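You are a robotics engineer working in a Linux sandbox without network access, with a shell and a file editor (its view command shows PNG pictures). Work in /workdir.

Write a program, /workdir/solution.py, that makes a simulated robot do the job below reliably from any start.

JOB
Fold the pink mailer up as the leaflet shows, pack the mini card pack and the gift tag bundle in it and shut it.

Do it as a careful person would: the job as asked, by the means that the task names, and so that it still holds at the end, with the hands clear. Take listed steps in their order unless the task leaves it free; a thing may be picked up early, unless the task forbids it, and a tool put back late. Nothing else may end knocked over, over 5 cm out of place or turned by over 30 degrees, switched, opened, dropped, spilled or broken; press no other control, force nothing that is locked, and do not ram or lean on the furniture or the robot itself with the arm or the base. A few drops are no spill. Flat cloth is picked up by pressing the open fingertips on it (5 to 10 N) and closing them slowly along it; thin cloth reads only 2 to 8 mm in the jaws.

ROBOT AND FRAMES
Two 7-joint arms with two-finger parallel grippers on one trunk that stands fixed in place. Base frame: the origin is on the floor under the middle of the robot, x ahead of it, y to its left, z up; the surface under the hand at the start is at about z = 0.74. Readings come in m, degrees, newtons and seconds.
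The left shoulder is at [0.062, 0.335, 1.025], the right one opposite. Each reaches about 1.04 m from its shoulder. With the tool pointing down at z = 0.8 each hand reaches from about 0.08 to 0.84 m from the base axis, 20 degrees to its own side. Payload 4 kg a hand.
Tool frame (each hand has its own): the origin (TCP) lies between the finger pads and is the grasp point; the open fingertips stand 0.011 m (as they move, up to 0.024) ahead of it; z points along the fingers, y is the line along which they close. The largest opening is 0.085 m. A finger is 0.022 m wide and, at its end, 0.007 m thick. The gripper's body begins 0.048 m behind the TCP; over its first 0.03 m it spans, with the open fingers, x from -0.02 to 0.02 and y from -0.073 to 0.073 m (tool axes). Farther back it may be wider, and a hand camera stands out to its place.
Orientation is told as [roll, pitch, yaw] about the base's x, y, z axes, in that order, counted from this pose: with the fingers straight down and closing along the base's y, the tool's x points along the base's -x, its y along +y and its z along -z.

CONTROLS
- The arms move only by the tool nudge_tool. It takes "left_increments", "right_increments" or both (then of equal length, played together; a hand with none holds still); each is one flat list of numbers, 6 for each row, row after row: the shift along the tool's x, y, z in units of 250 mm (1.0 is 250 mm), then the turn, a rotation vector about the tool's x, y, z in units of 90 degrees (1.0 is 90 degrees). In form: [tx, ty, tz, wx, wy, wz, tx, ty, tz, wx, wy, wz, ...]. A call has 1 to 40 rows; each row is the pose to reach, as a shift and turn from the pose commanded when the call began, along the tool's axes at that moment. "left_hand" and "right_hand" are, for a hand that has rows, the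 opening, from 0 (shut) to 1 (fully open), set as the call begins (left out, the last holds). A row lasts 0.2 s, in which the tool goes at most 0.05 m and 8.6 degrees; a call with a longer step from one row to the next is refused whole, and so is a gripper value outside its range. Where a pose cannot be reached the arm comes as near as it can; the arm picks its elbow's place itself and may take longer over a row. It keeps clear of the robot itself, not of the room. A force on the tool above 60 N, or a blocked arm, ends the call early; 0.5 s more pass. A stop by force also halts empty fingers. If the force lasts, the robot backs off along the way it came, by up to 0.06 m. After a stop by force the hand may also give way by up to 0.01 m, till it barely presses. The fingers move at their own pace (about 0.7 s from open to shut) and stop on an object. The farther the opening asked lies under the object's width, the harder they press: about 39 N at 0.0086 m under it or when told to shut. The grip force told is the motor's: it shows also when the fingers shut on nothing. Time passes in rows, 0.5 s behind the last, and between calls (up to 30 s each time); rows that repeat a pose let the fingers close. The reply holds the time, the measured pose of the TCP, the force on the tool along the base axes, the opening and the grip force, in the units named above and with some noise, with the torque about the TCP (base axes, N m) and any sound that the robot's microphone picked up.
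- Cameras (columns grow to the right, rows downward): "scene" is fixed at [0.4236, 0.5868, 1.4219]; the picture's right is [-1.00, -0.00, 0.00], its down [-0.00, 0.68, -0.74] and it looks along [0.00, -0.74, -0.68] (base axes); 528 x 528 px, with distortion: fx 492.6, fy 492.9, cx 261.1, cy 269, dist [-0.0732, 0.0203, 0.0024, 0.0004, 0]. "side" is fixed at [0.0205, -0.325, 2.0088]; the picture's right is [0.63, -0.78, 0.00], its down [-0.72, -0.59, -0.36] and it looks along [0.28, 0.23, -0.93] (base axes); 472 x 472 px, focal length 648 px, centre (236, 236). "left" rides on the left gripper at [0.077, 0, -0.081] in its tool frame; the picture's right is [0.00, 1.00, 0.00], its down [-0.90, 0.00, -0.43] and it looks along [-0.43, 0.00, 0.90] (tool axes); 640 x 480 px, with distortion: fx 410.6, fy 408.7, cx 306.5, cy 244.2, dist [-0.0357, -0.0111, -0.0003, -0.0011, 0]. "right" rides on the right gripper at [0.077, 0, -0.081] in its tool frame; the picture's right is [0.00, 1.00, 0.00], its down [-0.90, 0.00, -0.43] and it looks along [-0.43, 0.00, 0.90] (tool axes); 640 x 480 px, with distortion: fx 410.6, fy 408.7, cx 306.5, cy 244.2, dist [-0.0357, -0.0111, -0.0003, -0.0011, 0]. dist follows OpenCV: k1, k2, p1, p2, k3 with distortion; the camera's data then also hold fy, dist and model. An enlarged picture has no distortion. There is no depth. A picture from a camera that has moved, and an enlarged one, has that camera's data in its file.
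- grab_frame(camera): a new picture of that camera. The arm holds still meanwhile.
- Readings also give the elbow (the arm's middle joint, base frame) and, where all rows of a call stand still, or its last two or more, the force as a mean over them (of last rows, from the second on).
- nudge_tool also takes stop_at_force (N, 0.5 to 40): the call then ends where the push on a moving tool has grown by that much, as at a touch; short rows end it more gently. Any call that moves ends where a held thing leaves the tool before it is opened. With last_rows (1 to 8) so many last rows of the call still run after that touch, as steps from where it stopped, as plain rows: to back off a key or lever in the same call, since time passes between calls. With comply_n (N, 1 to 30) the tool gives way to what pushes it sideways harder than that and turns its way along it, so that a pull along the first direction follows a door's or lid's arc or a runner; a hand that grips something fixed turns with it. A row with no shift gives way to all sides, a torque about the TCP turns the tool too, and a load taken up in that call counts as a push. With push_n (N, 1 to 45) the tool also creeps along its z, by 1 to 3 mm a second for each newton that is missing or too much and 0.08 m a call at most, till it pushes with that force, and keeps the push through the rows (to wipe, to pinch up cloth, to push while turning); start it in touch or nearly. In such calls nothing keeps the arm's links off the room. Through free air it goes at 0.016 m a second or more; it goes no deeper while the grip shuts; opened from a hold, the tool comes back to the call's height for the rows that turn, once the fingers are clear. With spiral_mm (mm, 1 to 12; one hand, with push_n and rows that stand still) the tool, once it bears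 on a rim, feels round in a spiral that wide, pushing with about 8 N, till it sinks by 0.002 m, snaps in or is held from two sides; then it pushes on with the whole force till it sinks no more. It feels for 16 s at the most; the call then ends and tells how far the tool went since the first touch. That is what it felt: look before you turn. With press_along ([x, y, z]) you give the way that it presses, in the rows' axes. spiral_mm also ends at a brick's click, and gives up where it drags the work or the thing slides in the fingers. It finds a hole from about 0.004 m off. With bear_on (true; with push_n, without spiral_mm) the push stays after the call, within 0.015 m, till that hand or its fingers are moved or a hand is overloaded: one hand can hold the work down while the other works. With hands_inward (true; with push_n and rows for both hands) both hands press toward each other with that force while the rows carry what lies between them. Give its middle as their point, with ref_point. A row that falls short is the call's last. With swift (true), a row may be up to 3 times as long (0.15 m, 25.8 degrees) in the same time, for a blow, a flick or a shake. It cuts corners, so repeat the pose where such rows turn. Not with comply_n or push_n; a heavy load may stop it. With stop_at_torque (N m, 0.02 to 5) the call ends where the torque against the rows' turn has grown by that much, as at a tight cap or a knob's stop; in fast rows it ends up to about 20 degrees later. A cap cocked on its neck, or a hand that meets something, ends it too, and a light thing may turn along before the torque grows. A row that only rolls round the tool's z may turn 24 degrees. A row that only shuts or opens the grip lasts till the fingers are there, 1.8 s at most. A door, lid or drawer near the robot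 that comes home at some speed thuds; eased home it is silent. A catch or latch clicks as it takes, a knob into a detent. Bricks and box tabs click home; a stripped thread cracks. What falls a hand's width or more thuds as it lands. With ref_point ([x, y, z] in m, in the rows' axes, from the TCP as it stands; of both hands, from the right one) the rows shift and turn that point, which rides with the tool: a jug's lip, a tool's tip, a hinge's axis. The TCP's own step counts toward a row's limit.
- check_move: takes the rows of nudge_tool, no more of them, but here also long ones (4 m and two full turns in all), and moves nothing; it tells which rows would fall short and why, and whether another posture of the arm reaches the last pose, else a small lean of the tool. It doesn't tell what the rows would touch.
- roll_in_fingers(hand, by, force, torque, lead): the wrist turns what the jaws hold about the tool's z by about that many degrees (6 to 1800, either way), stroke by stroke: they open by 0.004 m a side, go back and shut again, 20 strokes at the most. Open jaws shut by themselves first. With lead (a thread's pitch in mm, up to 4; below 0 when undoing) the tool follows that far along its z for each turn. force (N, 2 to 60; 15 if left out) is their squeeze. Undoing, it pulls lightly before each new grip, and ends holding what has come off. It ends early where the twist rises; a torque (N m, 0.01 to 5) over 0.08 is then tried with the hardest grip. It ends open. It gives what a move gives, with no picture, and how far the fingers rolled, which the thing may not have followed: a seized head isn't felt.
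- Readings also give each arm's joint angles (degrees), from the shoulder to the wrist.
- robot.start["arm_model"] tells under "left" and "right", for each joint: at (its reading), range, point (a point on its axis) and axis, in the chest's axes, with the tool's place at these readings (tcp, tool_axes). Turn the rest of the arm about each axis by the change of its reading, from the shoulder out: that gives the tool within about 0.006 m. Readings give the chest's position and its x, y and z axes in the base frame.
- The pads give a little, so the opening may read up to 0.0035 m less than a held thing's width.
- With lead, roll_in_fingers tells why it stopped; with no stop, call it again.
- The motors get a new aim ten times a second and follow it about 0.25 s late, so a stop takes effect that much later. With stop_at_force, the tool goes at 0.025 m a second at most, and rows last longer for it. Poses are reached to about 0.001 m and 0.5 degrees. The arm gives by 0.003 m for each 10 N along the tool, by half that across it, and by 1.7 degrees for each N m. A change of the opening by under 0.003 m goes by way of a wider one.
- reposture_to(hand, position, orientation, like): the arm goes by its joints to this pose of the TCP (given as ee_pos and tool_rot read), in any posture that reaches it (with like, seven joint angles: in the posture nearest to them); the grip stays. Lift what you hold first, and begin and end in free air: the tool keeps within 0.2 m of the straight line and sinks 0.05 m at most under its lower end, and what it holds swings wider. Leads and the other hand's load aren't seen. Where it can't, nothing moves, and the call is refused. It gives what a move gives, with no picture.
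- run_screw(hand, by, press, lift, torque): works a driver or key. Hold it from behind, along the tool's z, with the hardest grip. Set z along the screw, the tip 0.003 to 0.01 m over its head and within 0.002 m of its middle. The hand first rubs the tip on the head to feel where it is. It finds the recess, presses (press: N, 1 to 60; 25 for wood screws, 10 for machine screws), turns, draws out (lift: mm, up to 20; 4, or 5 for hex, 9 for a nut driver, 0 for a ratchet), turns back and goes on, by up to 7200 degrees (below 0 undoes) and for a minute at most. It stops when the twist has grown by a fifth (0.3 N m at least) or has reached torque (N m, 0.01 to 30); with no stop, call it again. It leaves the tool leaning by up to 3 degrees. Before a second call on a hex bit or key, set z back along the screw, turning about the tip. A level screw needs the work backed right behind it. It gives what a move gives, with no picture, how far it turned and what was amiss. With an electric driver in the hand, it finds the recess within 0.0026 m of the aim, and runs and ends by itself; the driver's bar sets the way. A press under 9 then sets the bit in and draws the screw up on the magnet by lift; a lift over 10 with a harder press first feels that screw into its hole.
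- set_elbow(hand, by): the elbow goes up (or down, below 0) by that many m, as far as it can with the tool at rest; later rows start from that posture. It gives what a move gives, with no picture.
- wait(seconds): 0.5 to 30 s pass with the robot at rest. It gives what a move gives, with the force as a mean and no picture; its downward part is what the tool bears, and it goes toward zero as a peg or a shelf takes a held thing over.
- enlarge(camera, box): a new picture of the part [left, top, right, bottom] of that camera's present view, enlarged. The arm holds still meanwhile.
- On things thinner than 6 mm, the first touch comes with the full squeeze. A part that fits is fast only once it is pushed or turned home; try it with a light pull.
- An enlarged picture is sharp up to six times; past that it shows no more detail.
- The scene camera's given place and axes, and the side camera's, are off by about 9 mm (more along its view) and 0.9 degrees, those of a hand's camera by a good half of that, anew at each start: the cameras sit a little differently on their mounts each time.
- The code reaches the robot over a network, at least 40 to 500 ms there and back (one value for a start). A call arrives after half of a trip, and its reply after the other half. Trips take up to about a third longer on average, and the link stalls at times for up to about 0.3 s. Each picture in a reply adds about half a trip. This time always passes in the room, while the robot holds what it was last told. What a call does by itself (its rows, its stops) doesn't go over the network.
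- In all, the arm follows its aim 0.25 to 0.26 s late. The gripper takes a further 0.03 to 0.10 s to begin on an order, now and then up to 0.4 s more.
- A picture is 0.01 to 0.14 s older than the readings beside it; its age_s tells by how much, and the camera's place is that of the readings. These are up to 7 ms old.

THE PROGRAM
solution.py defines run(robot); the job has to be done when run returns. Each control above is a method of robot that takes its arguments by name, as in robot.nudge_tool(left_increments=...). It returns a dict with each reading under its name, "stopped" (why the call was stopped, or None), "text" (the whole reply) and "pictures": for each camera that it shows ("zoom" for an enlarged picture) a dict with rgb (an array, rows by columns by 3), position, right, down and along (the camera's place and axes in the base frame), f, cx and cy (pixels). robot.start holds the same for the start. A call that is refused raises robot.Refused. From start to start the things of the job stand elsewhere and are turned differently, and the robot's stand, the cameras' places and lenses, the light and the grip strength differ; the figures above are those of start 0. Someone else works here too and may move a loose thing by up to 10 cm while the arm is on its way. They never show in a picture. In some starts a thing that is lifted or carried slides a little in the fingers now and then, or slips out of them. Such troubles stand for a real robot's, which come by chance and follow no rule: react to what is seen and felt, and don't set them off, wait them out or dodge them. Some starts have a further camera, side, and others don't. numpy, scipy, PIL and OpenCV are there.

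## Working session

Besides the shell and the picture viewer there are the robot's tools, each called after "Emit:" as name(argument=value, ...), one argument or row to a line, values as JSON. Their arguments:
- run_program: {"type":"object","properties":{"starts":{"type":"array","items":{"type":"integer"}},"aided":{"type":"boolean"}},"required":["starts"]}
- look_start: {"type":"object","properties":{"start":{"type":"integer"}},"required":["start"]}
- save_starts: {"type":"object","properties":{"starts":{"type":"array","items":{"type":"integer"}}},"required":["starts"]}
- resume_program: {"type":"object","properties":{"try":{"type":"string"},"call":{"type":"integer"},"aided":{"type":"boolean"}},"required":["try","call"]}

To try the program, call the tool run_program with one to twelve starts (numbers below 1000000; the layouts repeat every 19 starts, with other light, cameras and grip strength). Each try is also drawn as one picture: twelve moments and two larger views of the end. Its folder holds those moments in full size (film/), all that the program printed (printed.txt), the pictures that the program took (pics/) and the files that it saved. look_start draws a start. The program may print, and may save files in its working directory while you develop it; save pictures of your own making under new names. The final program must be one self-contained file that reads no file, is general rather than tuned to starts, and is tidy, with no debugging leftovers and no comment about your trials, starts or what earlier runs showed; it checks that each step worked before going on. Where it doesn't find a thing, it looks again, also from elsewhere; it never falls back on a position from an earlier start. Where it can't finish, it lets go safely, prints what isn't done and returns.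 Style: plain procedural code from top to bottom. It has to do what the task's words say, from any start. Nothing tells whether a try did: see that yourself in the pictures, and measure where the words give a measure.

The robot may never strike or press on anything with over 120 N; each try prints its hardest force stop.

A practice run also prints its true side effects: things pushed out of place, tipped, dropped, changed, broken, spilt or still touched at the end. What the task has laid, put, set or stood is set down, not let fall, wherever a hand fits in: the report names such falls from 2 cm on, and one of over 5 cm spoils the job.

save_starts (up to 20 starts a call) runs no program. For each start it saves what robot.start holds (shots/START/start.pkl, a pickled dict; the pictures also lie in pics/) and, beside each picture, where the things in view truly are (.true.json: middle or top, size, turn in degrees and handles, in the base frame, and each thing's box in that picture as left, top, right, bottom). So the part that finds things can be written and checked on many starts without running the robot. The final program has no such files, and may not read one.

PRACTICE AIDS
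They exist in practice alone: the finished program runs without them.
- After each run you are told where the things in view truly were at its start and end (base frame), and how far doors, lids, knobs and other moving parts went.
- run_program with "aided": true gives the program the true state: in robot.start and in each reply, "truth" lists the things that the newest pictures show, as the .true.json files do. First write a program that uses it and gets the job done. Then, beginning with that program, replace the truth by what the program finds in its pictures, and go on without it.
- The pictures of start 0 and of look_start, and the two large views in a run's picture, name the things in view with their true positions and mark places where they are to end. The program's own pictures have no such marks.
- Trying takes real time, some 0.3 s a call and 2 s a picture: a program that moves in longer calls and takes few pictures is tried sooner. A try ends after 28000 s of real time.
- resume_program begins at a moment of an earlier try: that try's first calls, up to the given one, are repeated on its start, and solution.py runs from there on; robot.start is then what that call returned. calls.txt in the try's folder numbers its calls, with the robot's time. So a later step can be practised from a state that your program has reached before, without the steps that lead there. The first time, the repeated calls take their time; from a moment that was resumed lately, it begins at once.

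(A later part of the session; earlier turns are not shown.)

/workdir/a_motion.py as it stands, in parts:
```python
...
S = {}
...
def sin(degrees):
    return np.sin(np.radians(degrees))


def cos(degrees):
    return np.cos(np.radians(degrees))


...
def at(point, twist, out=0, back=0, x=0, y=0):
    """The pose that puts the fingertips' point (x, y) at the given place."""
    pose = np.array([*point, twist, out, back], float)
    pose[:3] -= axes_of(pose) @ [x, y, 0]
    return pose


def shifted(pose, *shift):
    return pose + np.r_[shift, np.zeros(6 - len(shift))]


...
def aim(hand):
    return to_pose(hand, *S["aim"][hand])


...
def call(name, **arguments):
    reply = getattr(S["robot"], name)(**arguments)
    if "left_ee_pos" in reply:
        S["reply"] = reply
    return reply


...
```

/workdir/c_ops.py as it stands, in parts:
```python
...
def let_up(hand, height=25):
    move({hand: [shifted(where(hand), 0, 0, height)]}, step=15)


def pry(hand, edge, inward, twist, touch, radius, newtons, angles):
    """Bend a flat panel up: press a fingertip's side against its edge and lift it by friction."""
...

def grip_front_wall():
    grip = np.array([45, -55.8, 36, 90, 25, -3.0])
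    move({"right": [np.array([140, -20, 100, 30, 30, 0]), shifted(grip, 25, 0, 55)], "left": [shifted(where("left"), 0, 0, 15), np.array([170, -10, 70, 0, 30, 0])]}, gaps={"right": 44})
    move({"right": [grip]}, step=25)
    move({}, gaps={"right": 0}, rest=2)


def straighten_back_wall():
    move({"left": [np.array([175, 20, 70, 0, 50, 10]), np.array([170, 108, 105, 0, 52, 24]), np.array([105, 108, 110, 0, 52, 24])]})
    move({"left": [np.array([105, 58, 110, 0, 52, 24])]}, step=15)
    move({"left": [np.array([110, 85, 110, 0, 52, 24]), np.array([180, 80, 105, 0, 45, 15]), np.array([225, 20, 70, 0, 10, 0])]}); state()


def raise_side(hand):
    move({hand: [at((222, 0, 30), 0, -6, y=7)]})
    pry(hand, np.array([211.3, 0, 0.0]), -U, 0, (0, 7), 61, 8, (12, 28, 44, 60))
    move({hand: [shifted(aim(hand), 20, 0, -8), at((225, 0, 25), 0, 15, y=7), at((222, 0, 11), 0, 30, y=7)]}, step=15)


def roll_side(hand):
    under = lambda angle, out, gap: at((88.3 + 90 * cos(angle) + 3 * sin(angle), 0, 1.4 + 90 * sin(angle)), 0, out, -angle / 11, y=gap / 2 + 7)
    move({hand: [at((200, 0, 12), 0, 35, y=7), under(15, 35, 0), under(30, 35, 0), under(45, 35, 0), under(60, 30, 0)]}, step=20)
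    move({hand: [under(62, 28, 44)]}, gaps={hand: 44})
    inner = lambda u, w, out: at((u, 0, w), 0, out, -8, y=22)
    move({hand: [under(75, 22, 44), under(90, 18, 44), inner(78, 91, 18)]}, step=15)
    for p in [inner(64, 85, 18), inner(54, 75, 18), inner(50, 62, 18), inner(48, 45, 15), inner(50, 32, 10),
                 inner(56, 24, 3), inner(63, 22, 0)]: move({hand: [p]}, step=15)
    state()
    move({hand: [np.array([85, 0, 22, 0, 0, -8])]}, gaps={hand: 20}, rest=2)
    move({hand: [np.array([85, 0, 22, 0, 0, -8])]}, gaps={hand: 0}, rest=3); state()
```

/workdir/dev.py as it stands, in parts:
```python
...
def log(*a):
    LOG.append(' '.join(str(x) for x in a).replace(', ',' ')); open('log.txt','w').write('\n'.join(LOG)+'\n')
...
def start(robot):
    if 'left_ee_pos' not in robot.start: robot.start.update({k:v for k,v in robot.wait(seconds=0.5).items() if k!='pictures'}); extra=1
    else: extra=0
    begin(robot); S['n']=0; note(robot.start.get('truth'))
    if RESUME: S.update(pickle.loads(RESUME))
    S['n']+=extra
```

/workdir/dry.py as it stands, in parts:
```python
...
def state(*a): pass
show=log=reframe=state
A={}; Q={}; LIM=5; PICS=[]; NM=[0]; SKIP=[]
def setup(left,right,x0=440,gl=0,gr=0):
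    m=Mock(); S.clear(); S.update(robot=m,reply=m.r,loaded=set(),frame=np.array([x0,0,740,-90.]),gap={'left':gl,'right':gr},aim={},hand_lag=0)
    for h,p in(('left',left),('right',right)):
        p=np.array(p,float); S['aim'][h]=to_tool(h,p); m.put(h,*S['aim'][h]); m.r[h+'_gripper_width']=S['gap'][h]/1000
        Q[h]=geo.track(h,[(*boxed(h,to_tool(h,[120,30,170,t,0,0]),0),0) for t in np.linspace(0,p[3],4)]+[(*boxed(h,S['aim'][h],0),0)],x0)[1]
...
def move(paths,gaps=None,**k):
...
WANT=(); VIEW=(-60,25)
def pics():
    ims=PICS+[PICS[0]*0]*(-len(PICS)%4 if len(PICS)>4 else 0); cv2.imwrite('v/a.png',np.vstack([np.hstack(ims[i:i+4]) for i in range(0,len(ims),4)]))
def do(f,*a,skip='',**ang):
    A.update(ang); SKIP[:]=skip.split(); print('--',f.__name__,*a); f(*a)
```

Emit:
resume_program(
  try="030_start5",
  call=104,
  aided=true,
)

```text
start 5: the program ran to its end; ended at 194 s after 11 calls; force stops 0; side effects: card mailer front is still touched; picture: runs/031_start5/film.png
truly, at the start (base frame, m): pink mailer middle [0.475, -0.041, 0.741], turned -86.0 degrees; mini card pack middle [0.557, 0.264, 0.749], turned -24.0 degrees; pink mailer inside top [0.479, -0.041, 0.743], turned -86.0 degrees; gift tag bundle middle [0.515, -0.371, 0.749], turned 172.0 degrees; pink mailer left inner wall middle [0.462, 0.141, 0.741], turned to 0.0 degrees (shut 90.0, open 0.0); pink mailer left wall top middle [0.464, 0.109, 0.741], turned to 0.0 degrees (shut 90.0, open 0.0); pink mailer right front ear middle [0.402, -0.156, 0.741], turned to -0.0 degrees (shut 90.0, open 0.0); pink mailer left outer wall middle [0.466, 0.076, 0.741], turned to -0.0 degrees (shut 90.0, open 0.0); pink mailer right wall top middle [0.487, -0.192, 0.741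], turned to 0.0 degrees (shut 90.0, open 0.0); pink mailer right outer wall middle [0.484, -0.159, 0.741], turned to -0.0 degrees (shut 90.0, open 0.0); pink mailer right inner wall middle [0.489, -0.224, 0.741], turned to 0.0 degrees (shut 90.0, open 0.0); pink mailer left front ear middle [0.385, 0.061, 0.741], turned to -0.0 degrees (shut 90.0, open 0.0); pink mailer left back ear middle [0.549, 0.073, 0.741], turned to 0.0 degrees (shut 90.0, open 0.0); pink mailer front wall middle [0.392, -0.048, 0.741], turned to 0.0 degrees (shut 90.0, open 0.0); pink mailer right back ear middle [0.565, -0.144, 0.741], turned to 0.0 degrees (shut 90.0, open 0.0); pink mailer back wall middle [0.559, -0.035, 0.741], turned to -0.0 degrees (shut 90.0, open 0.0)
truly, at the end (base frame, m): pink mailer middle [0.444, -0.004, 0.742], turned -88.0 degrees; mini card pack middle [0.508, 0.229, 0.749], turned -21.0 degrees; pink mailer inside top [0.448, -0.004, 0.743], turned -88.0 degrees; gift tag bundle middle [0.515, -0.371, 0.749], turned 172.0 degrees; pink mailer left inner wall middle [0.44, 0.095, 0.807], turned to 73.7 degrees (shut 90.0, open 0.0); pink mailer right front ear middle [0.416, -0.091, 0.771], turned to 89.3 degrees (shut 90.0, open 0.0); pink mailer front wall middle [0.389, -0.006, 0.771], turned to 87.4 degrees (shut 90.0, open 0.0); pink mailer left wall top middle [0.439, 0.121, 0.792], turned to 30.2 degrees (shut 90.0, open 0.0); pink mailer left lid wing middle [0.501, 0.096, 0.854], turned to 1.4 degrees (shut 90.0, open 0.0); pink mailer left front ear middle [0.409, 0.08, 0.771], turned to 88.5 degrees (shut 90.0, open 0.0); pink mailer left outer wall middle [0.44, 0.102, 0.765], turned to 51.9 degrees (shut 90.0, open 0.0); pink mailer right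 back ear middle [0.479, -0.088, 0.771], turned to 89.0 degrees (shut 90.0, open 0.0); pink mailer right outer wall middle [0.448, -0.122, 0.742], turned to 0.8 degrees (shut 90.0, open 0.0); pink mailer lid middle [0.505, -0.002, 0.853], turned to 0.9 degrees (shut 90.0, open 0.0); pink mailer right wall top middle [0.45, -0.155, 0.742], turned to -0.0 degrees (shut 90.0, open 0.0); pink mailer back wall middle [0.5, -0.002, 0.771], turned to 86.1 degrees (shut 90.0, open 0.0)
truly, parts that move: pink mailer left inner wall turns from 90 (shut) to 0 (open) degrees: 0 at the start, 0 to 135 on the way, 73.7 at the end; pink mailer left wall top turns from 90 (shut) to 0 (open) degrees: 0 at the start, -0.6 to 58 on the way, 30.2 at the end; pink mailer right front ear turns from 90 (shut) to 0 (open) degrees: -0 at the start, -24.3 to 172 on the way, 89.3 at the end; pink mailer left outer wall turns from 90 (shut) to 0 (open) degrees: -0 at the start, -0 to 90.5 on the way, 51.9 at the end; pink mailer right wall top turns from 90 (shut) to 0 (open) degrees: 0 at the start, -0.2 to 0 on the way, -0 at the end; pink mailer right outer wall turns from 90 (shut) to 0 (open) degrees: -0 at the start, -0 to 0.8 on the way, 0.8 at the end; pink mailer right inner wall turns from 90 (shut) to 0 (open) degrees: 0 at the start, 0 to 0.2 on the way, 0.2 at the end; pink mailer left front ear turns from 90 (shut) to 0 (open) degrees: -0 at the start, -24.3 to 172 on the way, 88.5 at the end
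```

```bash
cd /workdir && ./lg
```

```text
03:12:27
runs/031_start5
105 183s  L[83.4 -1.8 22.4][0 0 -8] F[-2.2 -0.2 -0.7] g17 F=87 B=86 Lfe=90 Lbe=90 Lo=90 Lt=49 Li=123 Lw=1 Rfe=89 Rbe=89
106 185s  L[81.0 -1.0 21.4][0 0 -8] F[-0.7 -0.1 1.1] g30 Lo=89 Lt=44 Li=116
107    STATE F=87 B=86 Lfe=89 Lbe=89 Lo=89 Lt=44 Li=116 Lw=1 Rfe=89 Rbe=89 | box [1.0 1.0 2.0] yaw -88.0 tilt 0
108 187s  L[83.5 -1.6 21.3][0 0 -8] F[-3.4 -1.7 -0.1] g14 Lo=90 Lt=48 Li=124
   ! 109 ['stopped in row 3 (left hand): the held thing left the tool; the commanded pose is now the measured one']
109 188s  L[83.4 -0.4 15.1][0 0 -8] F[-0.8 0.3 -2.5] g14 Lt=51 Li=123
110 190s  L[84.0 -0.3 12.4][0 0 -8] F[2.4 -1.3 7.3] g9 Lt=58 Li=121
111 192s  L[84.0 -0.3 8.3][0 0 -8] F[-0.8 0.2 0.6] g31 Lt=46 Li=120
112    STATE F=87 B=86 Lfe=90 Lbe=90 Lo=90 Lt=46 Li=120 Lw=1 Rfe=89 Rbe=89 | box [0.0 1.0 2.0] yaw -88.0 tilt 0
113 194s  L[85.0 1.0 80.5][0 0 -8] F[0.5 -0.5 -0.1] g30 Lfe=88 Lbe=87 Lo=52 Lt=30 Li=74
114    STATE F=87 Lfe=88 Lbe=87 Lo=52 Lt=30 Li=74 Lw=1 Rfe=89 Rbe=89 | box [0.0 1.0 2.0] yaw -88.0 tilt 0
```

```bash
cd /workdir && cat > e.py <<'EOF'
def run(robot):
    start(robot); hand='left'
    outer=lambda u,w,out,gap: at((u,0,w),0,out,-8,y=-gap/2)
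    move({hand:[outer(92,50,18,32)]},gaps={hand:32})
    move({hand:[outer(91,50,16,20)]},gaps={hand:20})
    for w,o in((45,12),(39,8),(30,4),(20,0),(10,0)):
        if not move({hand:[outer(90.5,w,o,20)]},step=6): move({hand:[outer(90.5,w,o,20)]},step=6)
    move({hand:[np.array([84,0,10,0,0,-8])]},gaps={hand:0},rest=2); state()
    move({hand:[np.array([84,0,10,0,0,-8])]},gaps={hand:30},rest=2); state()
    move({'left':[np.array([85,0,80,0,0,-8])]},step=20); state()
EOF
./mk 30 96
```

```text
/workdir/runs/030_start5
```

Emit:
resume_program(
  try="030_start5",
  call=96,
  aided=true,
)

```text
start 5: the program ran to its end; ended at 188 s after 14 calls; force stops 0; side effects: card mailer front is still touched; picture: runs/032_start5/film.png
truly, at the start (base frame, m): pink mailer middle [0.475, -0.041, 0.741], turned -86.0 degrees; mini card pack middle [0.557, 0.264, 0.749], turned -24.0 degrees; pink mailer inside top [0.479, -0.041, 0.743], turned -86.0 degrees; gift tag bundle middle [0.515, -0.371, 0.749], turned 172.0 degrees; pink mailer left inner wall middle [0.462, 0.141, 0.741], turned to 0.0 degrees (shut 90.0, open 0.0); pink mailer left wall top middle [0.464, 0.109, 0.741], turned to 0.0 degrees (shut 90.0, open 0.0); pink mailer right front ear middle [0.402, -0.156, 0.741], turned to -0.0 degrees (shut 90.0, open 0.0); pink mailer left outer wall middle [0.466, 0.076, 0.741], turned to -0.0 degrees (shut 90.0, open 0.0); pink mailer right wall top middle [0.487, -0.192, 0.741], turned to 0.0 degrees (shut 90.0, open 0.0); pink mailer right outer wall middle [0.484, -0.159, 0.741], turned to -0.0 degrees (shut 90.0, open 0.0); pink mailer right inner wall middle [0.489, -0.224, 0.741], turned to 0.0 degrees (shut 90.0,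 open 0.0); pink mailer left front ear middle [0.385, 0.061, 0.741], turned to -0.0 degrees (shut 90.0, open 0.0); pink mailer left back ear middle [0.549, 0.073, 0.741], turned to 0.0 degrees (shut 90.0, open 0.0); pink mailer front wall middle [0.392, -0.048, 0.741], turned to 0.0 degrees (shut 90.0, open 0.0); pink mailer right back ear middle [0.565, -0.144, 0.741], turned to 0.0 degrees (shut 90.0, open 0.0); pink mailer back wall middle [0.559, -0.035, 0.741], turned to -0.0 degrees (shut 90.0, open 0.0)
truly, at the end (base frame, m): pink mailer middle [0.444, -0.005, 0.742], turned -88.0 degrees; mini card pack middle [0.508, 0.229, 0.749], turned -21.0 degrees; pink mailer inside top [0.448, -0.004, 0.744], turned -88.0 degrees; gift tag bundle middle [0.515, -0.371, 0.749], turned 172.0 degrees; pink mailer right front ear middle [0.415, -0.091, 0.771], turned to 89.3 degrees (shut 90.0, open 0.0); pink mailer front wall middle [0.388, -0.007, 0.771], turned to 87.3 degrees (shut 90.0, open 0.0); pink mailer left wall top middle [0.439, 0.121, 0.792], turned to 27.0 degrees (shut 90.0, open 0.0); pink mailer left front ear middle [0.409, 0.08, 0.772], turned to 88.7 degrees (shut 90.0, open 0.0); pink mailer left outer wall middle [0.44, 0.102, 0.766], turned to 51.5 degrees (shut 90.0, open 0.0); pink mailer left back ear middle [0.473, 0.083, 0.772], turned to 86.7 degrees (shut 90.0, open 0.0); pink mailer right back ear middle [0.479, -0.089, 0.771], turned to 89.0 degrees (shut 90.0, open 0.0); pink mailer right outer wall middle [0.448, -0.122, 0.742], turned to 0.6 degrees (shut 90.0, open 0.0); pink mailer lid middle [0.505, -0.003, 0.853], turned to 0.9 degrees (shut 90.0, open 0.0); pink mailer right wall top middle [0.449, -0.155, 0.742], turned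 to -0.0 degrees (shut 90.0, open 0.0); pink mailer back wall middle [0.5, -0.003, 0.772], turned to 85.8 degrees (shut 90.0, open 0.0); pink mailer right lid wing middle [0.508, -0.101, 0.853], turned to 1.3 degrees (shut 90.0, open 0.0)
truly, parts that move: pink mailer left inner wall turns from 90 (shut) to 0 (open) degrees: 0 at the start, 0 to 136 on the way, 75.9 at the end; pink mailer left wall top turns from 90 (shut) to 0 (open) degrees: 0 at the start, -0.6 to 57.3 on the way, 27 at the end; pink mailer right front ear turns from 90 (shut) to 0 (open) degrees: -0 at the start, -24.3 to 172 on the way, 89.3 at the end; pink mailer left outer wall turns from 90 (shut) to 0 (open) degrees: -0 at the start, -0 to 90.5 on the way, 51.5 at the end; pink mailer right wall top turns from 90 (shut) to 0 (open) degrees: 0 at the start, -0.2 to 0 on the way, -0 at the end; pink mailer right outer wall turns from 90 (shut) to 0 (open) degrees: -0 at the start, -0 to 0.6 on the way, 0.6 at the end; pink mailer right inner wall turns from 90 (shut) to 0 (open) degrees: 0 at the start, 0 to 0.2 on the way, 0.2 at the end; pink mailer left front ear turns from 90 (shut) to 0 (open) degrees: -0 at the start, -24.3 to 172 on the way, 88.7 at the end
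```

```bash
cd /workdir && ./lg
```

```text
03:18:04
runs/032_start5
 97 174s  L[75.3 -2.1 54.2][0 18 -8] F[-0.6 -0.5 1.5] g33 F=87 B=86 lid=1 Lfe=90 Lbe=90 Lo=90 Lt=18 Li=93 Lw=1 Rfe=89 Rbe=89
 98 175s  L[80.6 -2.3 51.9][0 16 -8] F[1.2 -0.9 2.5] g20 Lo=88 Lt=19 Li=114
   ! 99 ['stopped in row 1 (left hand): the held thing left the tool; the commanded pose is now the measured one']
 99 177s  L[80.3 -2.4 48.3][0 13 -8] F[0.6 1.7 -0.2] g21 Lo=87 Lt=17 Li=122
100 178s  L[80.6 -0.7 47.9][0 12 -8] F[1.1 -0.3 0.2] g20 
101 179s  L[79.7 0.1 42.4][0 8 -8] F[-1.6 -0.9 2.1] g20 Lo=89 Lt=18 Li=129
102 180s  L[79.0 -0.5 32.5][0 4 -8] F[-1.9 0.5 2.5] g20 Lo=90 Lt=20 Li=136
103 181s  L[78.9 0.3 23.3][0 0 -8] F[-1.4 -0.9 6.3] g21 Lt=28 Li=133
104 182s  L[79.4 1.1 12.7][0 0 -8] F[-2.0 0.4 5.5] g21 Lt=35 Li=130
105 183s  L[84.2 0.7 10.2][0 0 -8] F[-0.8 -1.0 -0.5] g9 Lt=57 Li=122
106    STATE F=88 B=86 Lfe=90 Lbe=90 Lo=90 Lt=57 Li=122 Lw=1 Rfe=89 Rbe=89 | box [1.0 1.0 2.0] yaw -88.0 tilt 0
107 185s  L[82.9 1.1 10.5][0 0 -8] F[-0.8 1.1 0.4] g30 Lt=46 Li=121
108    STATE F=87 B=86 Lfe=90 Lbe=90 Lo=90 Lt=46 Li=121 Lw=1 Rfe=89 Rbe=89 | box [0.0 -0.0 2.0] yaw -88.0 tilt 0
109 187s  L[85.6 -1.1 80.7][0 0 -8] F[-0.2 -0.0 0.5] g30 Lfe=89 Lbe=87 Lo=52 Lt=27 Li=76
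110    STATE F=87 Lfe=89 Lbe=87 Lo=52 Lt=27 Li=76 Lw=1 Rfe=89 Rbe=89 | box [1.0 1.0 2.0] yaw -88.0 tilt 0
```

```bash
cd /workdir && cat > e.py <<'EOF'
def run(robot):
    start(robot); hand='left'
    inner=lambda u,w,out: at((u,0,w),0,out,-8,y=22)
    for p in ((86,82,18),(77,79,18),(68,75,18),(62,66,18),(58,55,15),(56,42,10),(59,27,5),(68,13,0)):
        if not move({hand:[inner(*p)]},step=10): move({hand:[inner(*p)]},step=10)
    move({hand:[np.array([86,0,10,0,0,-8])]},gaps={hand:22},rest=1)
    move({hand:[np.array([85,0,7,0,0,-8])]},gaps={hand:0},rest=1); state()
    move({hand:[np.array([84,0,10,0,0,-8])]},gaps={hand:30},rest=2); state()
    move({'left':[np.array([85,0,80,0,0,-8])]},step=20); state()
EOF
./mk 30 93
```

```text
/workdir/runs/030_start5
```

Emit:
resume_program(
  try="030_start5",
  call=93,
  aided=true,
)

```text
start 5: the program ran to its end; ended at 184 s after 15 calls; force stops 0; side effects: card mailer front is still touched; picture: runs/033_start5/film.png
truly, at the start (base frame, m): pink mailer middle [0.475, -0.041, 0.741], turned -86.0 degrees; mini card pack middle [0.557, 0.264, 0.749], turned -24.0 degrees; pink mailer inside top [0.479, -0.041, 0.743], turned -86.0 degrees; gift tag bundle middle [0.515, -0.371, 0.749], turned 172.0 degrees; pink mailer left inner wall middle [0.462, 0.141, 0.741], turned to 0.0 degrees (shut 90.0, open 0.0); pink mailer left wall top middle [0.464, 0.109, 0.741], turned to 0.0 degrees (shut 90.0, open 0.0); pink mailer right front ear middle [0.402, -0.156, 0.741], turned to -0.0 degrees (shut 90.0, open 0.0); pink mailer left outer wall middle [0.466, 0.076, 0.741], turned to -0.0 degrees (shut 90.0, open 0.0); pink mailer right wall top middle [0.487, -0.192, 0.741],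 turned to 0.0 degrees (shut 90.0, open 0.0); pink mailer right outer wall middle [0.484, -0.159, 0.741], turned to -0.0 degrees (shut 90.0, open 0.0); pink mailer right inner wall middle [0.489, -0.224, 0.741], turned to 0.0 degrees (shut 90.0, open 0.0); pink mailer left front ear middle [0.385, 0.061, 0.741], turned to -0.0 degrees (shut 90.0, open 0.0); pink mailer left back ear middle [0.549, 0.073, 0.741], turned to 0.0 degrees (shut 90.0, open 0.0); pink mailer front wall middle [0.392, -0.048, 0.741], turned to 0.0 degrees (shut 90.0, open 0.0); pink mailer right back ear middle [0.565, -0.144, 0.741], turned to 0.0 degrees (shut 90.0, open 0.0); pink mailer back wall middle [0.559, -0.035, 0.741], turned to -0.0 degrees (shut 90.0, open 0.0)
truly, at the end (base frame, m): pink mailer middle [0.444, -0.005, 0.742], turned -88.0 degrees; mini card pack middle [0.508, 0.229, 0.749], turned -21.0 degrees; pink mailer inside top [0.448, -0.005, 0.743], turned -88.0 degrees; gift tag bundle middle [0.515, -0.371, 0.749], turned 172.0 degrees; pink mailer left wall top middle [0.441, 0.08, 0.801], turned to 79.5 degrees (shut 90.0, open 0.0); pink mailer right front ear middle [0.415, -0.091, 0.771], turned to 89.3 degrees (shut 90.0, open 0.0); pink mailer front wall middle [0.388, -0.007, 0.771], turned to 87.2 degrees (shut 90.0, open 0.0); pink mailer left inner wall middle [0.441, 0.077, 0.773], turned to 99.7 degrees (shut 90.0, open 0.0); pink mailer left outer wall middle [0.44, 0.084, 0.771], turned to 89.6 degrees (shut 90.0, open 0.0); pink mailer left front ear middle [0.409, 0.079, 0.771], turned to 89.5 degrees (shut 90.0, open 0.0); pink mailer left back ear middle [0.473, 0.082, 0.771], turned to 89.5 degrees (shut 90.0, open 0.0); pink mailer right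 back ear middle [0.479, -0.089, 0.771], turned to 89.0 degrees (shut 90.0, open 0.0); pink mailer right outer wall middle [0.448, -0.123, 0.742], turned to 0.2 degrees (shut 90.0, open 0.0); pink mailer lid middle [0.505, -0.002, 0.853], turned to 1.0 degrees (shut 90.0, open 0.0); pink mailer right wall top middle [0.449, -0.155, 0.742], turned to -0.0 degrees (shut 90.0, open 0.0); pink mailer back wall middle [0.5, -0.003, 0.771], turned to 86.2 degrees (shut 90.0, open 0.0)
truly, parts that move: pink mailer left inner wall turns from 90 (shut) to 0 (open) degrees: 0 at the start, 0 to 107.7 on the way, 99.7 at the end; pink mailer left wall top turns from 90 (shut) to 0 (open) degrees: 0 at the start, -0.6 to 97.5 on the way, 79.5 at the end; pink mailer right front ear turns from 90 (shut) to 0 (open) degrees: -0 at the start, -24.3 to 172 on the way, 89.3 at the end; pink mailer left outer wall turns from 90 (shut) to 0 (open) degrees: -0 at the start, -0 to 90.4 on the way, 89.6 at the end; pink mailer right wall top turns from 90 (shut) to 0 (open) degrees: 0 at the start, -0.2 to 0 on the way, -0 at the end; pink mailer right outer wall turns from 90 (shut) to 0 (open) degrees: -0 at the start, -0 to 0.2 on the way, 0.2 at the end; pink mailer right inner wall turns from 90 (shut) to 0 (open) degrees: 0 at the start, 0 to 0.2 on the way, 0.2 at the end; pink mailer left front ear turns from 90 (shut) to 0 (open) degrees: -0 at the start, -24.3 to 172 on the way, 89.5 at the end
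```

```bash
cd /workdir && ./lg
```

```text
03:23:55
runs/033_start5
 94 171s  L[106.6 -1.7 74.3][0 18 -8] F[0.9 -0.6 1.8] g44 F=87 B=86 Lfe=90 Lbe=89 Lo=87 Lt=6 Li=36 Lw=1 Rfe=89 Rbe=89
 95 172s  L[96.9 -1.2 72.2][0 18 -8] F[1.3 0.8 1.7] g44 lid=1 Lbe=90 Lo=90 Lt=10 Li=41
 96 173s  L[87.8 -1.5 67.7][0 18 -8] F[1.4 0.5 4.1] g45 Lt=15 Li=52
 97 174s  L[81.1 -1.0 60.3][0 18 -9] F[0.6 -0.5 4.8] g46 Lt=31 Li=59
 98 175s  L[77.3 -1.1 50.8][0 15 -8] F[0.2 -1.3 3.8] g46 Lt=59 Li=57
 99 176s  L[77.1 -1.2 37.7][0 10 -8] F[0.9 -0.1 1.8] g44 Lo=89 Lt=77 Li=54
100 177s  L[79.9 -1.2 25.3][0 5 -8] F[-1.4 0.1 1.9] g44 Lt=91 Li=56
101 178s  L[87.8 -1.4 15.0][0 0 -8] F[-3.8 -0.4 2.5] g45 Lt=98 Li=63
102 179s  L[80.3 -1.7 14.6][0 1 -8] F[-7.1 -1.0 9.4] g25 
103 180s  L[84.4 -0.7 14.5][0 1 -8] F[2.4 -1.0 9.8] g12 Lt=70 Li=108
104    STATE F=87 B=86 Lfe=90 Lbe=90 Lo=90 Lt=78 Li=102 Lw=1 Rfe=89 Rbe=89 | box [1.0 1.0 2.0] yaw -88.0 tilt 0
105 182s  L[83.6 -1.8 8.8][0 0 -8] F[0.3 -0.5 -0.3] g31 Lt=79 Li=100
106    STATE F=87 B=86 Lfe=90 Lbe=90 Lo=90 Lt=79 Li=100 Lw=1 Rfe=89 Rbe=89 | box [1.0 1.0 2.0] yaw -88.0 tilt 0
107 184s  L[85.0 -0.4 81.3][0 0 -8] F[1.0 0.2 -0.6] g31 
108    STATE F=87 lid=1 Lfe=90 Lbe=90 Lo=90 Lt=80 Li=100 Lw=1 Rfe=89 Rbe=89 | box [1.0 1.0 2.0] yaw -88.0 tilt 0
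```

```bash
cd /workdir && cat > e.py <<'EOF'
def run(robot):
    start(robot); hand='left'
    top=np.array([83,0,64,0,0,-8.])
    move({hand:[shifted(top,0,0,8)]},gaps={hand:0},rest=1)
    for n in (8,18,30):
        move({hand:[aim(hand)]},rest=6,press=-W,push_n=n); log(S['reply']['text'][-60:],[k for k in S['reply'] if 'left' not in k and 'right' not in k])
    move({hand:[shifted(top,0,0,15)]},step=10); state()
EOF
./mk 33 108
```

```text
/workdir/runs/033_start5
```

Emit:
resume_program(
  try="033_start5",
  call=108,
  aided=true,
)

```text
start 5: the program ran to its end; ended at 194 s after 6 calls; force stops 0; side effects: card mailer front is still touched; picture: runs/034_start5/film.png
truly, at the start (base frame, m): pink mailer middle [0.475, -0.041, 0.741], turned -86.0 degrees; mini card pack middle [0.557, 0.264, 0.749], turned -24.0 degrees; pink mailer inside top [0.479, -0.041, 0.743], turned -86.0 degrees; gift tag bundle middle [0.515, -0.371, 0.749], turned 172.0 degrees; pink mailer left inner wall middle [0.462, 0.141, 0.741], turned to 0.0 degrees (shut 90.0, open 0.0); pink mailer left wall top middle [0.464, 0.109, 0.741], turned to 0.0 degrees (shut 90.0, open 0.0); pink mailer right front ear middle [0.402, -0.156, 0.741], turned to -0.0 degrees (shut 90.0, open 0.0); pink mailer left outer wall middle [0.466, 0.076, 0.741], turned to -0.0 degrees (shut 90.0, open 0.0); pink mailer right wall top middle [0.487, -0.192, 0.741], turned to 0.0 degrees (shut 90.0, open 0.0); pink mailer right outer wall middle [0.484, -0.159, 0.741], turned to -0.0 degrees (shut 90.0, open 0.0); pink mailer right inner wall middle [0.489, -0.224, 0.741], turned to 0.0 degrees (shut 90.0, open 0.0); pink mailer left front ear middle [0.385,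 0.061, 0.741], turned to -0.0 degrees (shut 90.0, open 0.0); pink mailer left back ear middle [0.549, 0.073, 0.741], turned to 0.0 degrees (shut 90.0, open 0.0); pink mailer front wall middle [0.392, -0.048, 0.741], turned to 0.0 degrees (shut 90.0, open 0.0); pink mailer right back ear middle [0.565, -0.144, 0.741], turned to 0.0 degrees (shut 90.0, open 0.0); pink mailer back wall middle [0.559, -0.035, 0.741], turned to -0.0 degrees (shut 90.0, open 0.0)
truly, at the end (base frame, m): pink mailer middle [0.444, -0.005, 0.742], turned -88.0 degrees; mini card pack middle [0.508, 0.229, 0.749], turned -21.0 degrees; pink mailer inside top [0.448, -0.005, 0.743], turned -88.0 degrees; gift tag bundle middle [0.515, -0.371, 0.749], turned 172.0 degrees; pink mailer left wall top middle [0.44, 0.081, 0.8], turned to 93.8 degrees (shut 90.0, open 0.0); pink mailer right front ear middle [0.415, -0.091, 0.771], turned to 89.3 degrees (shut 90.0, open 0.0); pink mailer front wall middle [0.388, -0.007, 0.771], turned to 87.4 degrees (shut 90.0, open 0.0); pink mailer left lid wing middle [0.5, 0.096, 0.853], turned to 1.4 degrees (shut 90.0, open 0.0); pink mailer left outer wall middle [0.44, 0.084, 0.771], turned to 89.5 degrees (shut 90.0, open 0.0); pink mailer left inner wall middle [0.44, 0.077, 0.771], turned to 85.5 degrees (shut 90.0, open 0.0); pink mailer left front ear middle [0.409, 0.079, 0.771], turned to 89.4 degrees (shut 90.0, open 0.0); pink mailer right back ear middle [0.479, -0.089, 0.771], turned to 89.0 degrees (shut 90.0, open 0.0); pink mailer right outer wall middle [0.448, -0.123, 0.742], turned to 0.1 degrees (shut 90.0, open 0.0); pink mailer lid middle [0.504, -0.002, 0.853], turned to 0.9 degrees (shut 90.0, open 0.0); pink mailer right wall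 top middle [0.449, -0.155, 0.742], turned to -0.0 degrees (shut 90.0, open 0.0); pink mailer back wall middle [0.5, -0.003, 0.771], turned to 86.1 degrees (shut 90.0, open 0.0)
truly, parts that move: pink mailer left inner wall turns from 90 (shut) to 0 (open) degrees: 0 at the start, 0 to 108.7 on the way, 85.5 at the end; pink mailer left wall top turns from 90 (shut) to 0 (open) degrees: 0 at the start, 0 to 97.6 on the way, 93.8 at the end; pink mailer right front ear turns from 90 (shut) to 0 (open) degrees: -0 at the start, -0 to 89.3 on the way, 89.3 at the end; pink mailer left outer wall turns from 90 (shut) to 0 (open) degrees: -0 at the start, -0 to 90.4 on the way, 89.5 at the end; pink mailer right wall top turns from 90 (shut) to 0 (open) degrees: 0 at the start, 0 to 0 on the way, -0 at the end; pink mailer right outer wall turns from 90 (shut) to 0 (open) degrees: -0 at the start, -0 to 0.2 on the way, 0.1 at the end; pink mailer right inner wall turns from 90 (shut) to 0 (open) degrees: 0 at the start, 0 to 0 on the way, 0 at the end; pink mailer left front ear turns from 90 (shut) to 0 (open) degrees: -0 at the start, -0 to 90.1 on the way, 89.4 at the end
```

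```bash
cd /workdir && ./lg
```

```text
03:26:34
runs/034_start5
109 186s  L[82.1 -0.8 71.2][0 0 -8] F[-0.8 -0.4 -0.3] F=87 B=86 Lfe=90 Lo=90 Lt=77 Li=102 Lw=1 Rfe=89 Rbe=89
   ! 110 ['heard: click click']
110 188s  L[81.8 -0.5 63.8][0 0 -8] F[0.3 -2.4 8.4] Lt=81 Li=98
] [0.0 1.0 0.0] [-0.0001 0.0 1.0]]
heard: click click ['stopped' 'text' 'clock' 'chest position' 'chest axes' 'heard' 'truth' 'pictures']
111 190s  L[80.9 -0.5 63.0][0 0 -8] F[0.8 -4.3 19.1] Lt=86 Li=93
: [[1.0 0.0 0.0003] [0.0 1.0 0.0] [-0.0003 0.0 1.0]] ['stopped' 'text' 'clock' 'chest position' 'chest axes' 'truth' 'pictures']
112 192s  L[80.7 -0.3 62.1][0 0 -8] F[2.0 -5.8 29.0] Lt=94 Li=86
: [[1.0 0.0 0.0005] [0.0 1.0 0.0] [-0.0005 0.0 1.0]] ['stopped' 'text' 'clock' 'chest position' 'chest axes' 'truth' 'pictures']
113 193s  L[85.8 -4.2 79.6][0 0 -8] F[-0.2 0.5 0.8] Li=86
114    STATE F=87 B=86 Lfe=89 Lo=90 Lt=94 Li=86 Lw=1 Rfe=89 Rbe=89 | box [1.0 -0.0 2.0] yaw -88.0 tilt 0
```

```bash
cd /workdir && python3 - <<'EOF'
s=open('/workdir/c_ops.py').read()
a=s.index('def grip_front_wall'); b=s.index('def straighten_back_wall')
s=s[:a]+'''def grip_front_wall(hand):
    grip = np.array([45, -55.8, 36, 90, 25, -3.0])
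    move({hand: [np.array([140, -30, 105, 30, 25, -5]), shifted(grip, 25, 0, 55)]}, gaps={hand: 44})
    move({hand: [grip]}, step=25)
    move({}, gaps={hand: 0}, rest=2)


def leave_front_wall(hand):
    move({}, gaps={hand: 30})
    move({hand: [shifted(aim(hand), 25, 0, 55), np.array([170, -40, 105, 30, 20, -5])]})


'''+s[b:]
a=s.index('def raise_side')
s=s[:a]+'''def raise_side(hand):
    move({hand: [at((225, 0, 60), 0, 0, y=7), at((222, 0, 25), 0, -6, y=7)]}, gaps={hand: 0})
    pry(hand, np.array([211.3, 0, 0.0]), -U, 0, (0, 7), 61, 8, (12, 28, 44, 58))
    move({hand: [shifted(aim(hand), 20, 0, -8), at((225, 0, 25), 0, 15, y=7), at((222, 0, 11), 0, 30, y=7)]}, step=15)


def roll_side(hand):
    under = lambda angle, out, gap, r=90: at((88.3 + r * cos(angle) + 3 * sin(angle), 0, 1.4 + r * sin(angle)), 0, out, -angle / 11, y=gap / 2 + 7)
    move({hand: [at((200, 0, 12), 0, 35, y=7), under(15, 35, 0), under(30, 35, 0), under(45, 35, 0), under(60, 30, 0, 86)]}, step=20)
    move({hand: [under(62, 28, 44, 86)]}, gaps={hand: 44})
    spiral = [at((u, 0, w), 0, out, -8, y=22) for u, w, out in
              ((87, 83, 18), (76, 81, 18), (67, 76, 18), (60, 66, 18), (56, 55, 15), (55, 42, 10), (58, 29, 5), (63, 20, 0))]
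    move({hand: [under(75, 22, 44, 84)] + spiral}, step=10)
    move({}, gaps={hand: 0}, rest=1)
    move({}, gaps={hand: 26})
    top = np.array([85, 0, 70, 0, 0, -8.0])
    move({hand: [shifted(top, 0, 0, 3)]}, step=25)
    move({hand: [top]}, gaps={hand: 0})
    move({hand: [aim(hand)]}, rest=12, press=-W, push_n=22, comply_n=2)
    let_up(hand, 20)


def grip_lid(hand):
    grip = np.array([58, 55, 98, 90, 85, 0.0])
    move({hand: [np.array([190, 0, 120, 45, 40, 0]), shifted(grip, 90, 0, 8)]}, gaps={hand: 60})
    move({hand: [grip]}, step=30)
    move({}, gaps={hand: 0}, rest=2)


def on_tuck(angle, back):
    """Fingertips on the outer face of the tuck flap, with the lid upright and the flap at this angle."""
    return at((0, 55 - 42 * sin(angle) + 1.4 * cos(angle), 165 + 42 * cos(angle) + 1.4 * sin(angle)), 0, 0, back,
              x=np.interp(angle, (60, 120), (11, -11)))


def fold_tuck(hand):
    path = [on_tuck(angle, back) for angle, back in ((0, 0), (30, 0), (60, -5), (90, -10), (120, -15), (150, -20), (178, -20))]
    move({hand: [np.array([120, -10, 200, 0, 0, 0]), shifted(path[0], 50, -30, 40), shifted(path[0], 0, 18, 35), shifted(path[0], 0, 18)]}, gaps={hand: 0})
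    move({hand: path}, step=15)
    call("wait", seconds=10); show()
    move({hand: [path[-2], path[-3], shifted(path[-4], 0, -10, 10)]}, step=20)


def on_wing(angle, out, back):
    reach = 1.4 + 11 * abs(cos(angle)) + 2 * abs(sin(angle))
    return np.array([77 + 34 * cos(angle) + reach * sin(angle), 55 - 34 * sin(angle) + reach * cos(angle), 120, 0, out, back])


def fold_wing(hand):
    path = [on_wing(*row) for row in ((-30, 72, 10), (0, 72, 10), (30, 72, 5), (60, 72, 0), (90, 72, -5), (125, 72, -12),
                                      (155, 72, -18), (178, 72, -18))]
    move({hand: [np.array([175, 0, 150, 0, 50, 0]), shifted(path[0], 60, 10), path[0]]}, gaps={hand: 0})
    move({hand: path[1:]}, step=15)
    call("wait", seconds=3); show()
    move({hand: [path[6], path[5], path[4], shifted(path[4], 50, -10)]}, step=25)


def grip_side_wall(hand):
    grip = np.array([85, -26, 38, 0, 0, -22.0])
    move({hand: [np.array([130, -50, 110, 0, 15, -20]), shifted(grip, 0, -18, 45)]}, gaps={hand: 36})
    move({hand: [grip]}, step=25)
    move({}, gaps={hand: 0}, rest=2)


def on_lid(angle, radius, out=0, back=0):
    return at((0, 55 - radius * sin(angle) + 1.4 * cos(angle), 60.4 + radius * cos(angle) + 1.4 * sin(angle)), 0, out, back, x=11)
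'''
open('/workdir/c_ops.py','w').write(s)
EOF
cat > t7.py <<'EOF'
exec(open('dry.py').read())
LIM=7; WANT=(10,25,26,30,31,34,40,41); setup([85,0,80,0,0,-8],[45,-55.8,36,90,25,-3])
A.update(F=87,B=88,Lfe=90,Lbe=90,Rfe=90,Rbe=90,Lo=90,Lt=90,Li=90)
do(leave_front_wall,'right')
do(grip_front_wall,'left')
do(raise_side,'right',skip='Ri')
do(roll_side,'right',skip='Ro Rt Ri')
do(leave_front_wall,'left',Ro=90,Rt=90,Ri=90)
do(grip_lid,'left',B=90)
do(fold_tuck,'right',skip='tuck')
do(fold_wing,'right',tuck=103,skip='Rw')
do(grip_side_wall,'right',Rw=92)
move({},gaps={'left':40}); move({'left':[shifted(aim('left'),100,0,10)]})
do(fold_wing,'left',skip='Lw')
pics()
EOF
python3 t7.py
```

```text
-- leave_front_wall right
-- grip_front_wall left
4 8s L[45,-56,36,90,25,-3] l:link/Lt=3 l:link/Li=4 
5 10s L[45,-56,36,90,25,-3] l:pad/F=-1 l:link/Li=2 l:link/Lt=3 l:link/F=3 l:link/Lfe=6 
-- raise_side right
7 12s R[223,0,5,0,-6,0] r:pad/table=4 
8 14s R[215,0,0,0,-6,0] r:pad/table=-1 
9 15s R[215,0,0,0,-6,0] r:pad/table=-1 
10 16s R[214,0,13,0,-6,0] r:pad/table=1 
14 22s R[228,0,8,0,30,0] r:pad/table=4 
-- roll_side right
15 25s R[140,0,72,0,30,-5] r:pad/table=4 
18 32s R[85,0,20,0,0,-8] r:pad/Rfe=-1 r:pad/Rbe=-1 r:link/Rfe=2 
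-- leave_front_wall left
24 40s L[45,-56,36,90,25,-3] l:link/Lt=3 l:link/Li=4 
-- grip_lid left
27 48s L[58,55,98,90,85,0] l:palm/Lw=-0 
28 49s L[58,55,98,90,85,0] l:link/Lw=-1 l:pad/Lw=-1 l:pad/lid=-1 l:palm/Lw=-0 
-- fold_tuck right
30 55s R[0,42,119,0,0,-20] r:pad/lid=0 r:link/lid=6 
31 67s R[0,3,176,0,0,-10] r:pad/lid=4 
-- fold_wing right
33 73s R[43,41,120,0,72,-18] r:pad/lid=-0 r:link/tuck=3 r:link/lid=5 
34 78s R[130,11,120,0,72,-5] r:pad/lid=3 r:link/tuck=6 
-- grip_side_wall right
35 81s R[85,-44,83,0,0,-22]  {'right': (6, 'j4', 0)}
36 82s R[85,-26,38,0,0,-22] r:link/F=7 
37 83s R[85,-26,38,0,0,-22] r:pad/Rfe=-1 r:pad/Rt=-1 r:pad/Ro=-1 r:pad/Ri=-1 r:link/Rt=6 r:link/F=6 r:link/Ro=7 
38 84s L[58,55,98,90,85,0] l:palm/Lw=2 
-- fold_wing left
41 93s L[43,41,120,0,72,-18] l:pad/lid=-0 l:link/tuck=3 l:link/lid=5 
42 98s L[130,11,120,0,72,-5] l:pad/lid=3 l:link/tuck=6 
```

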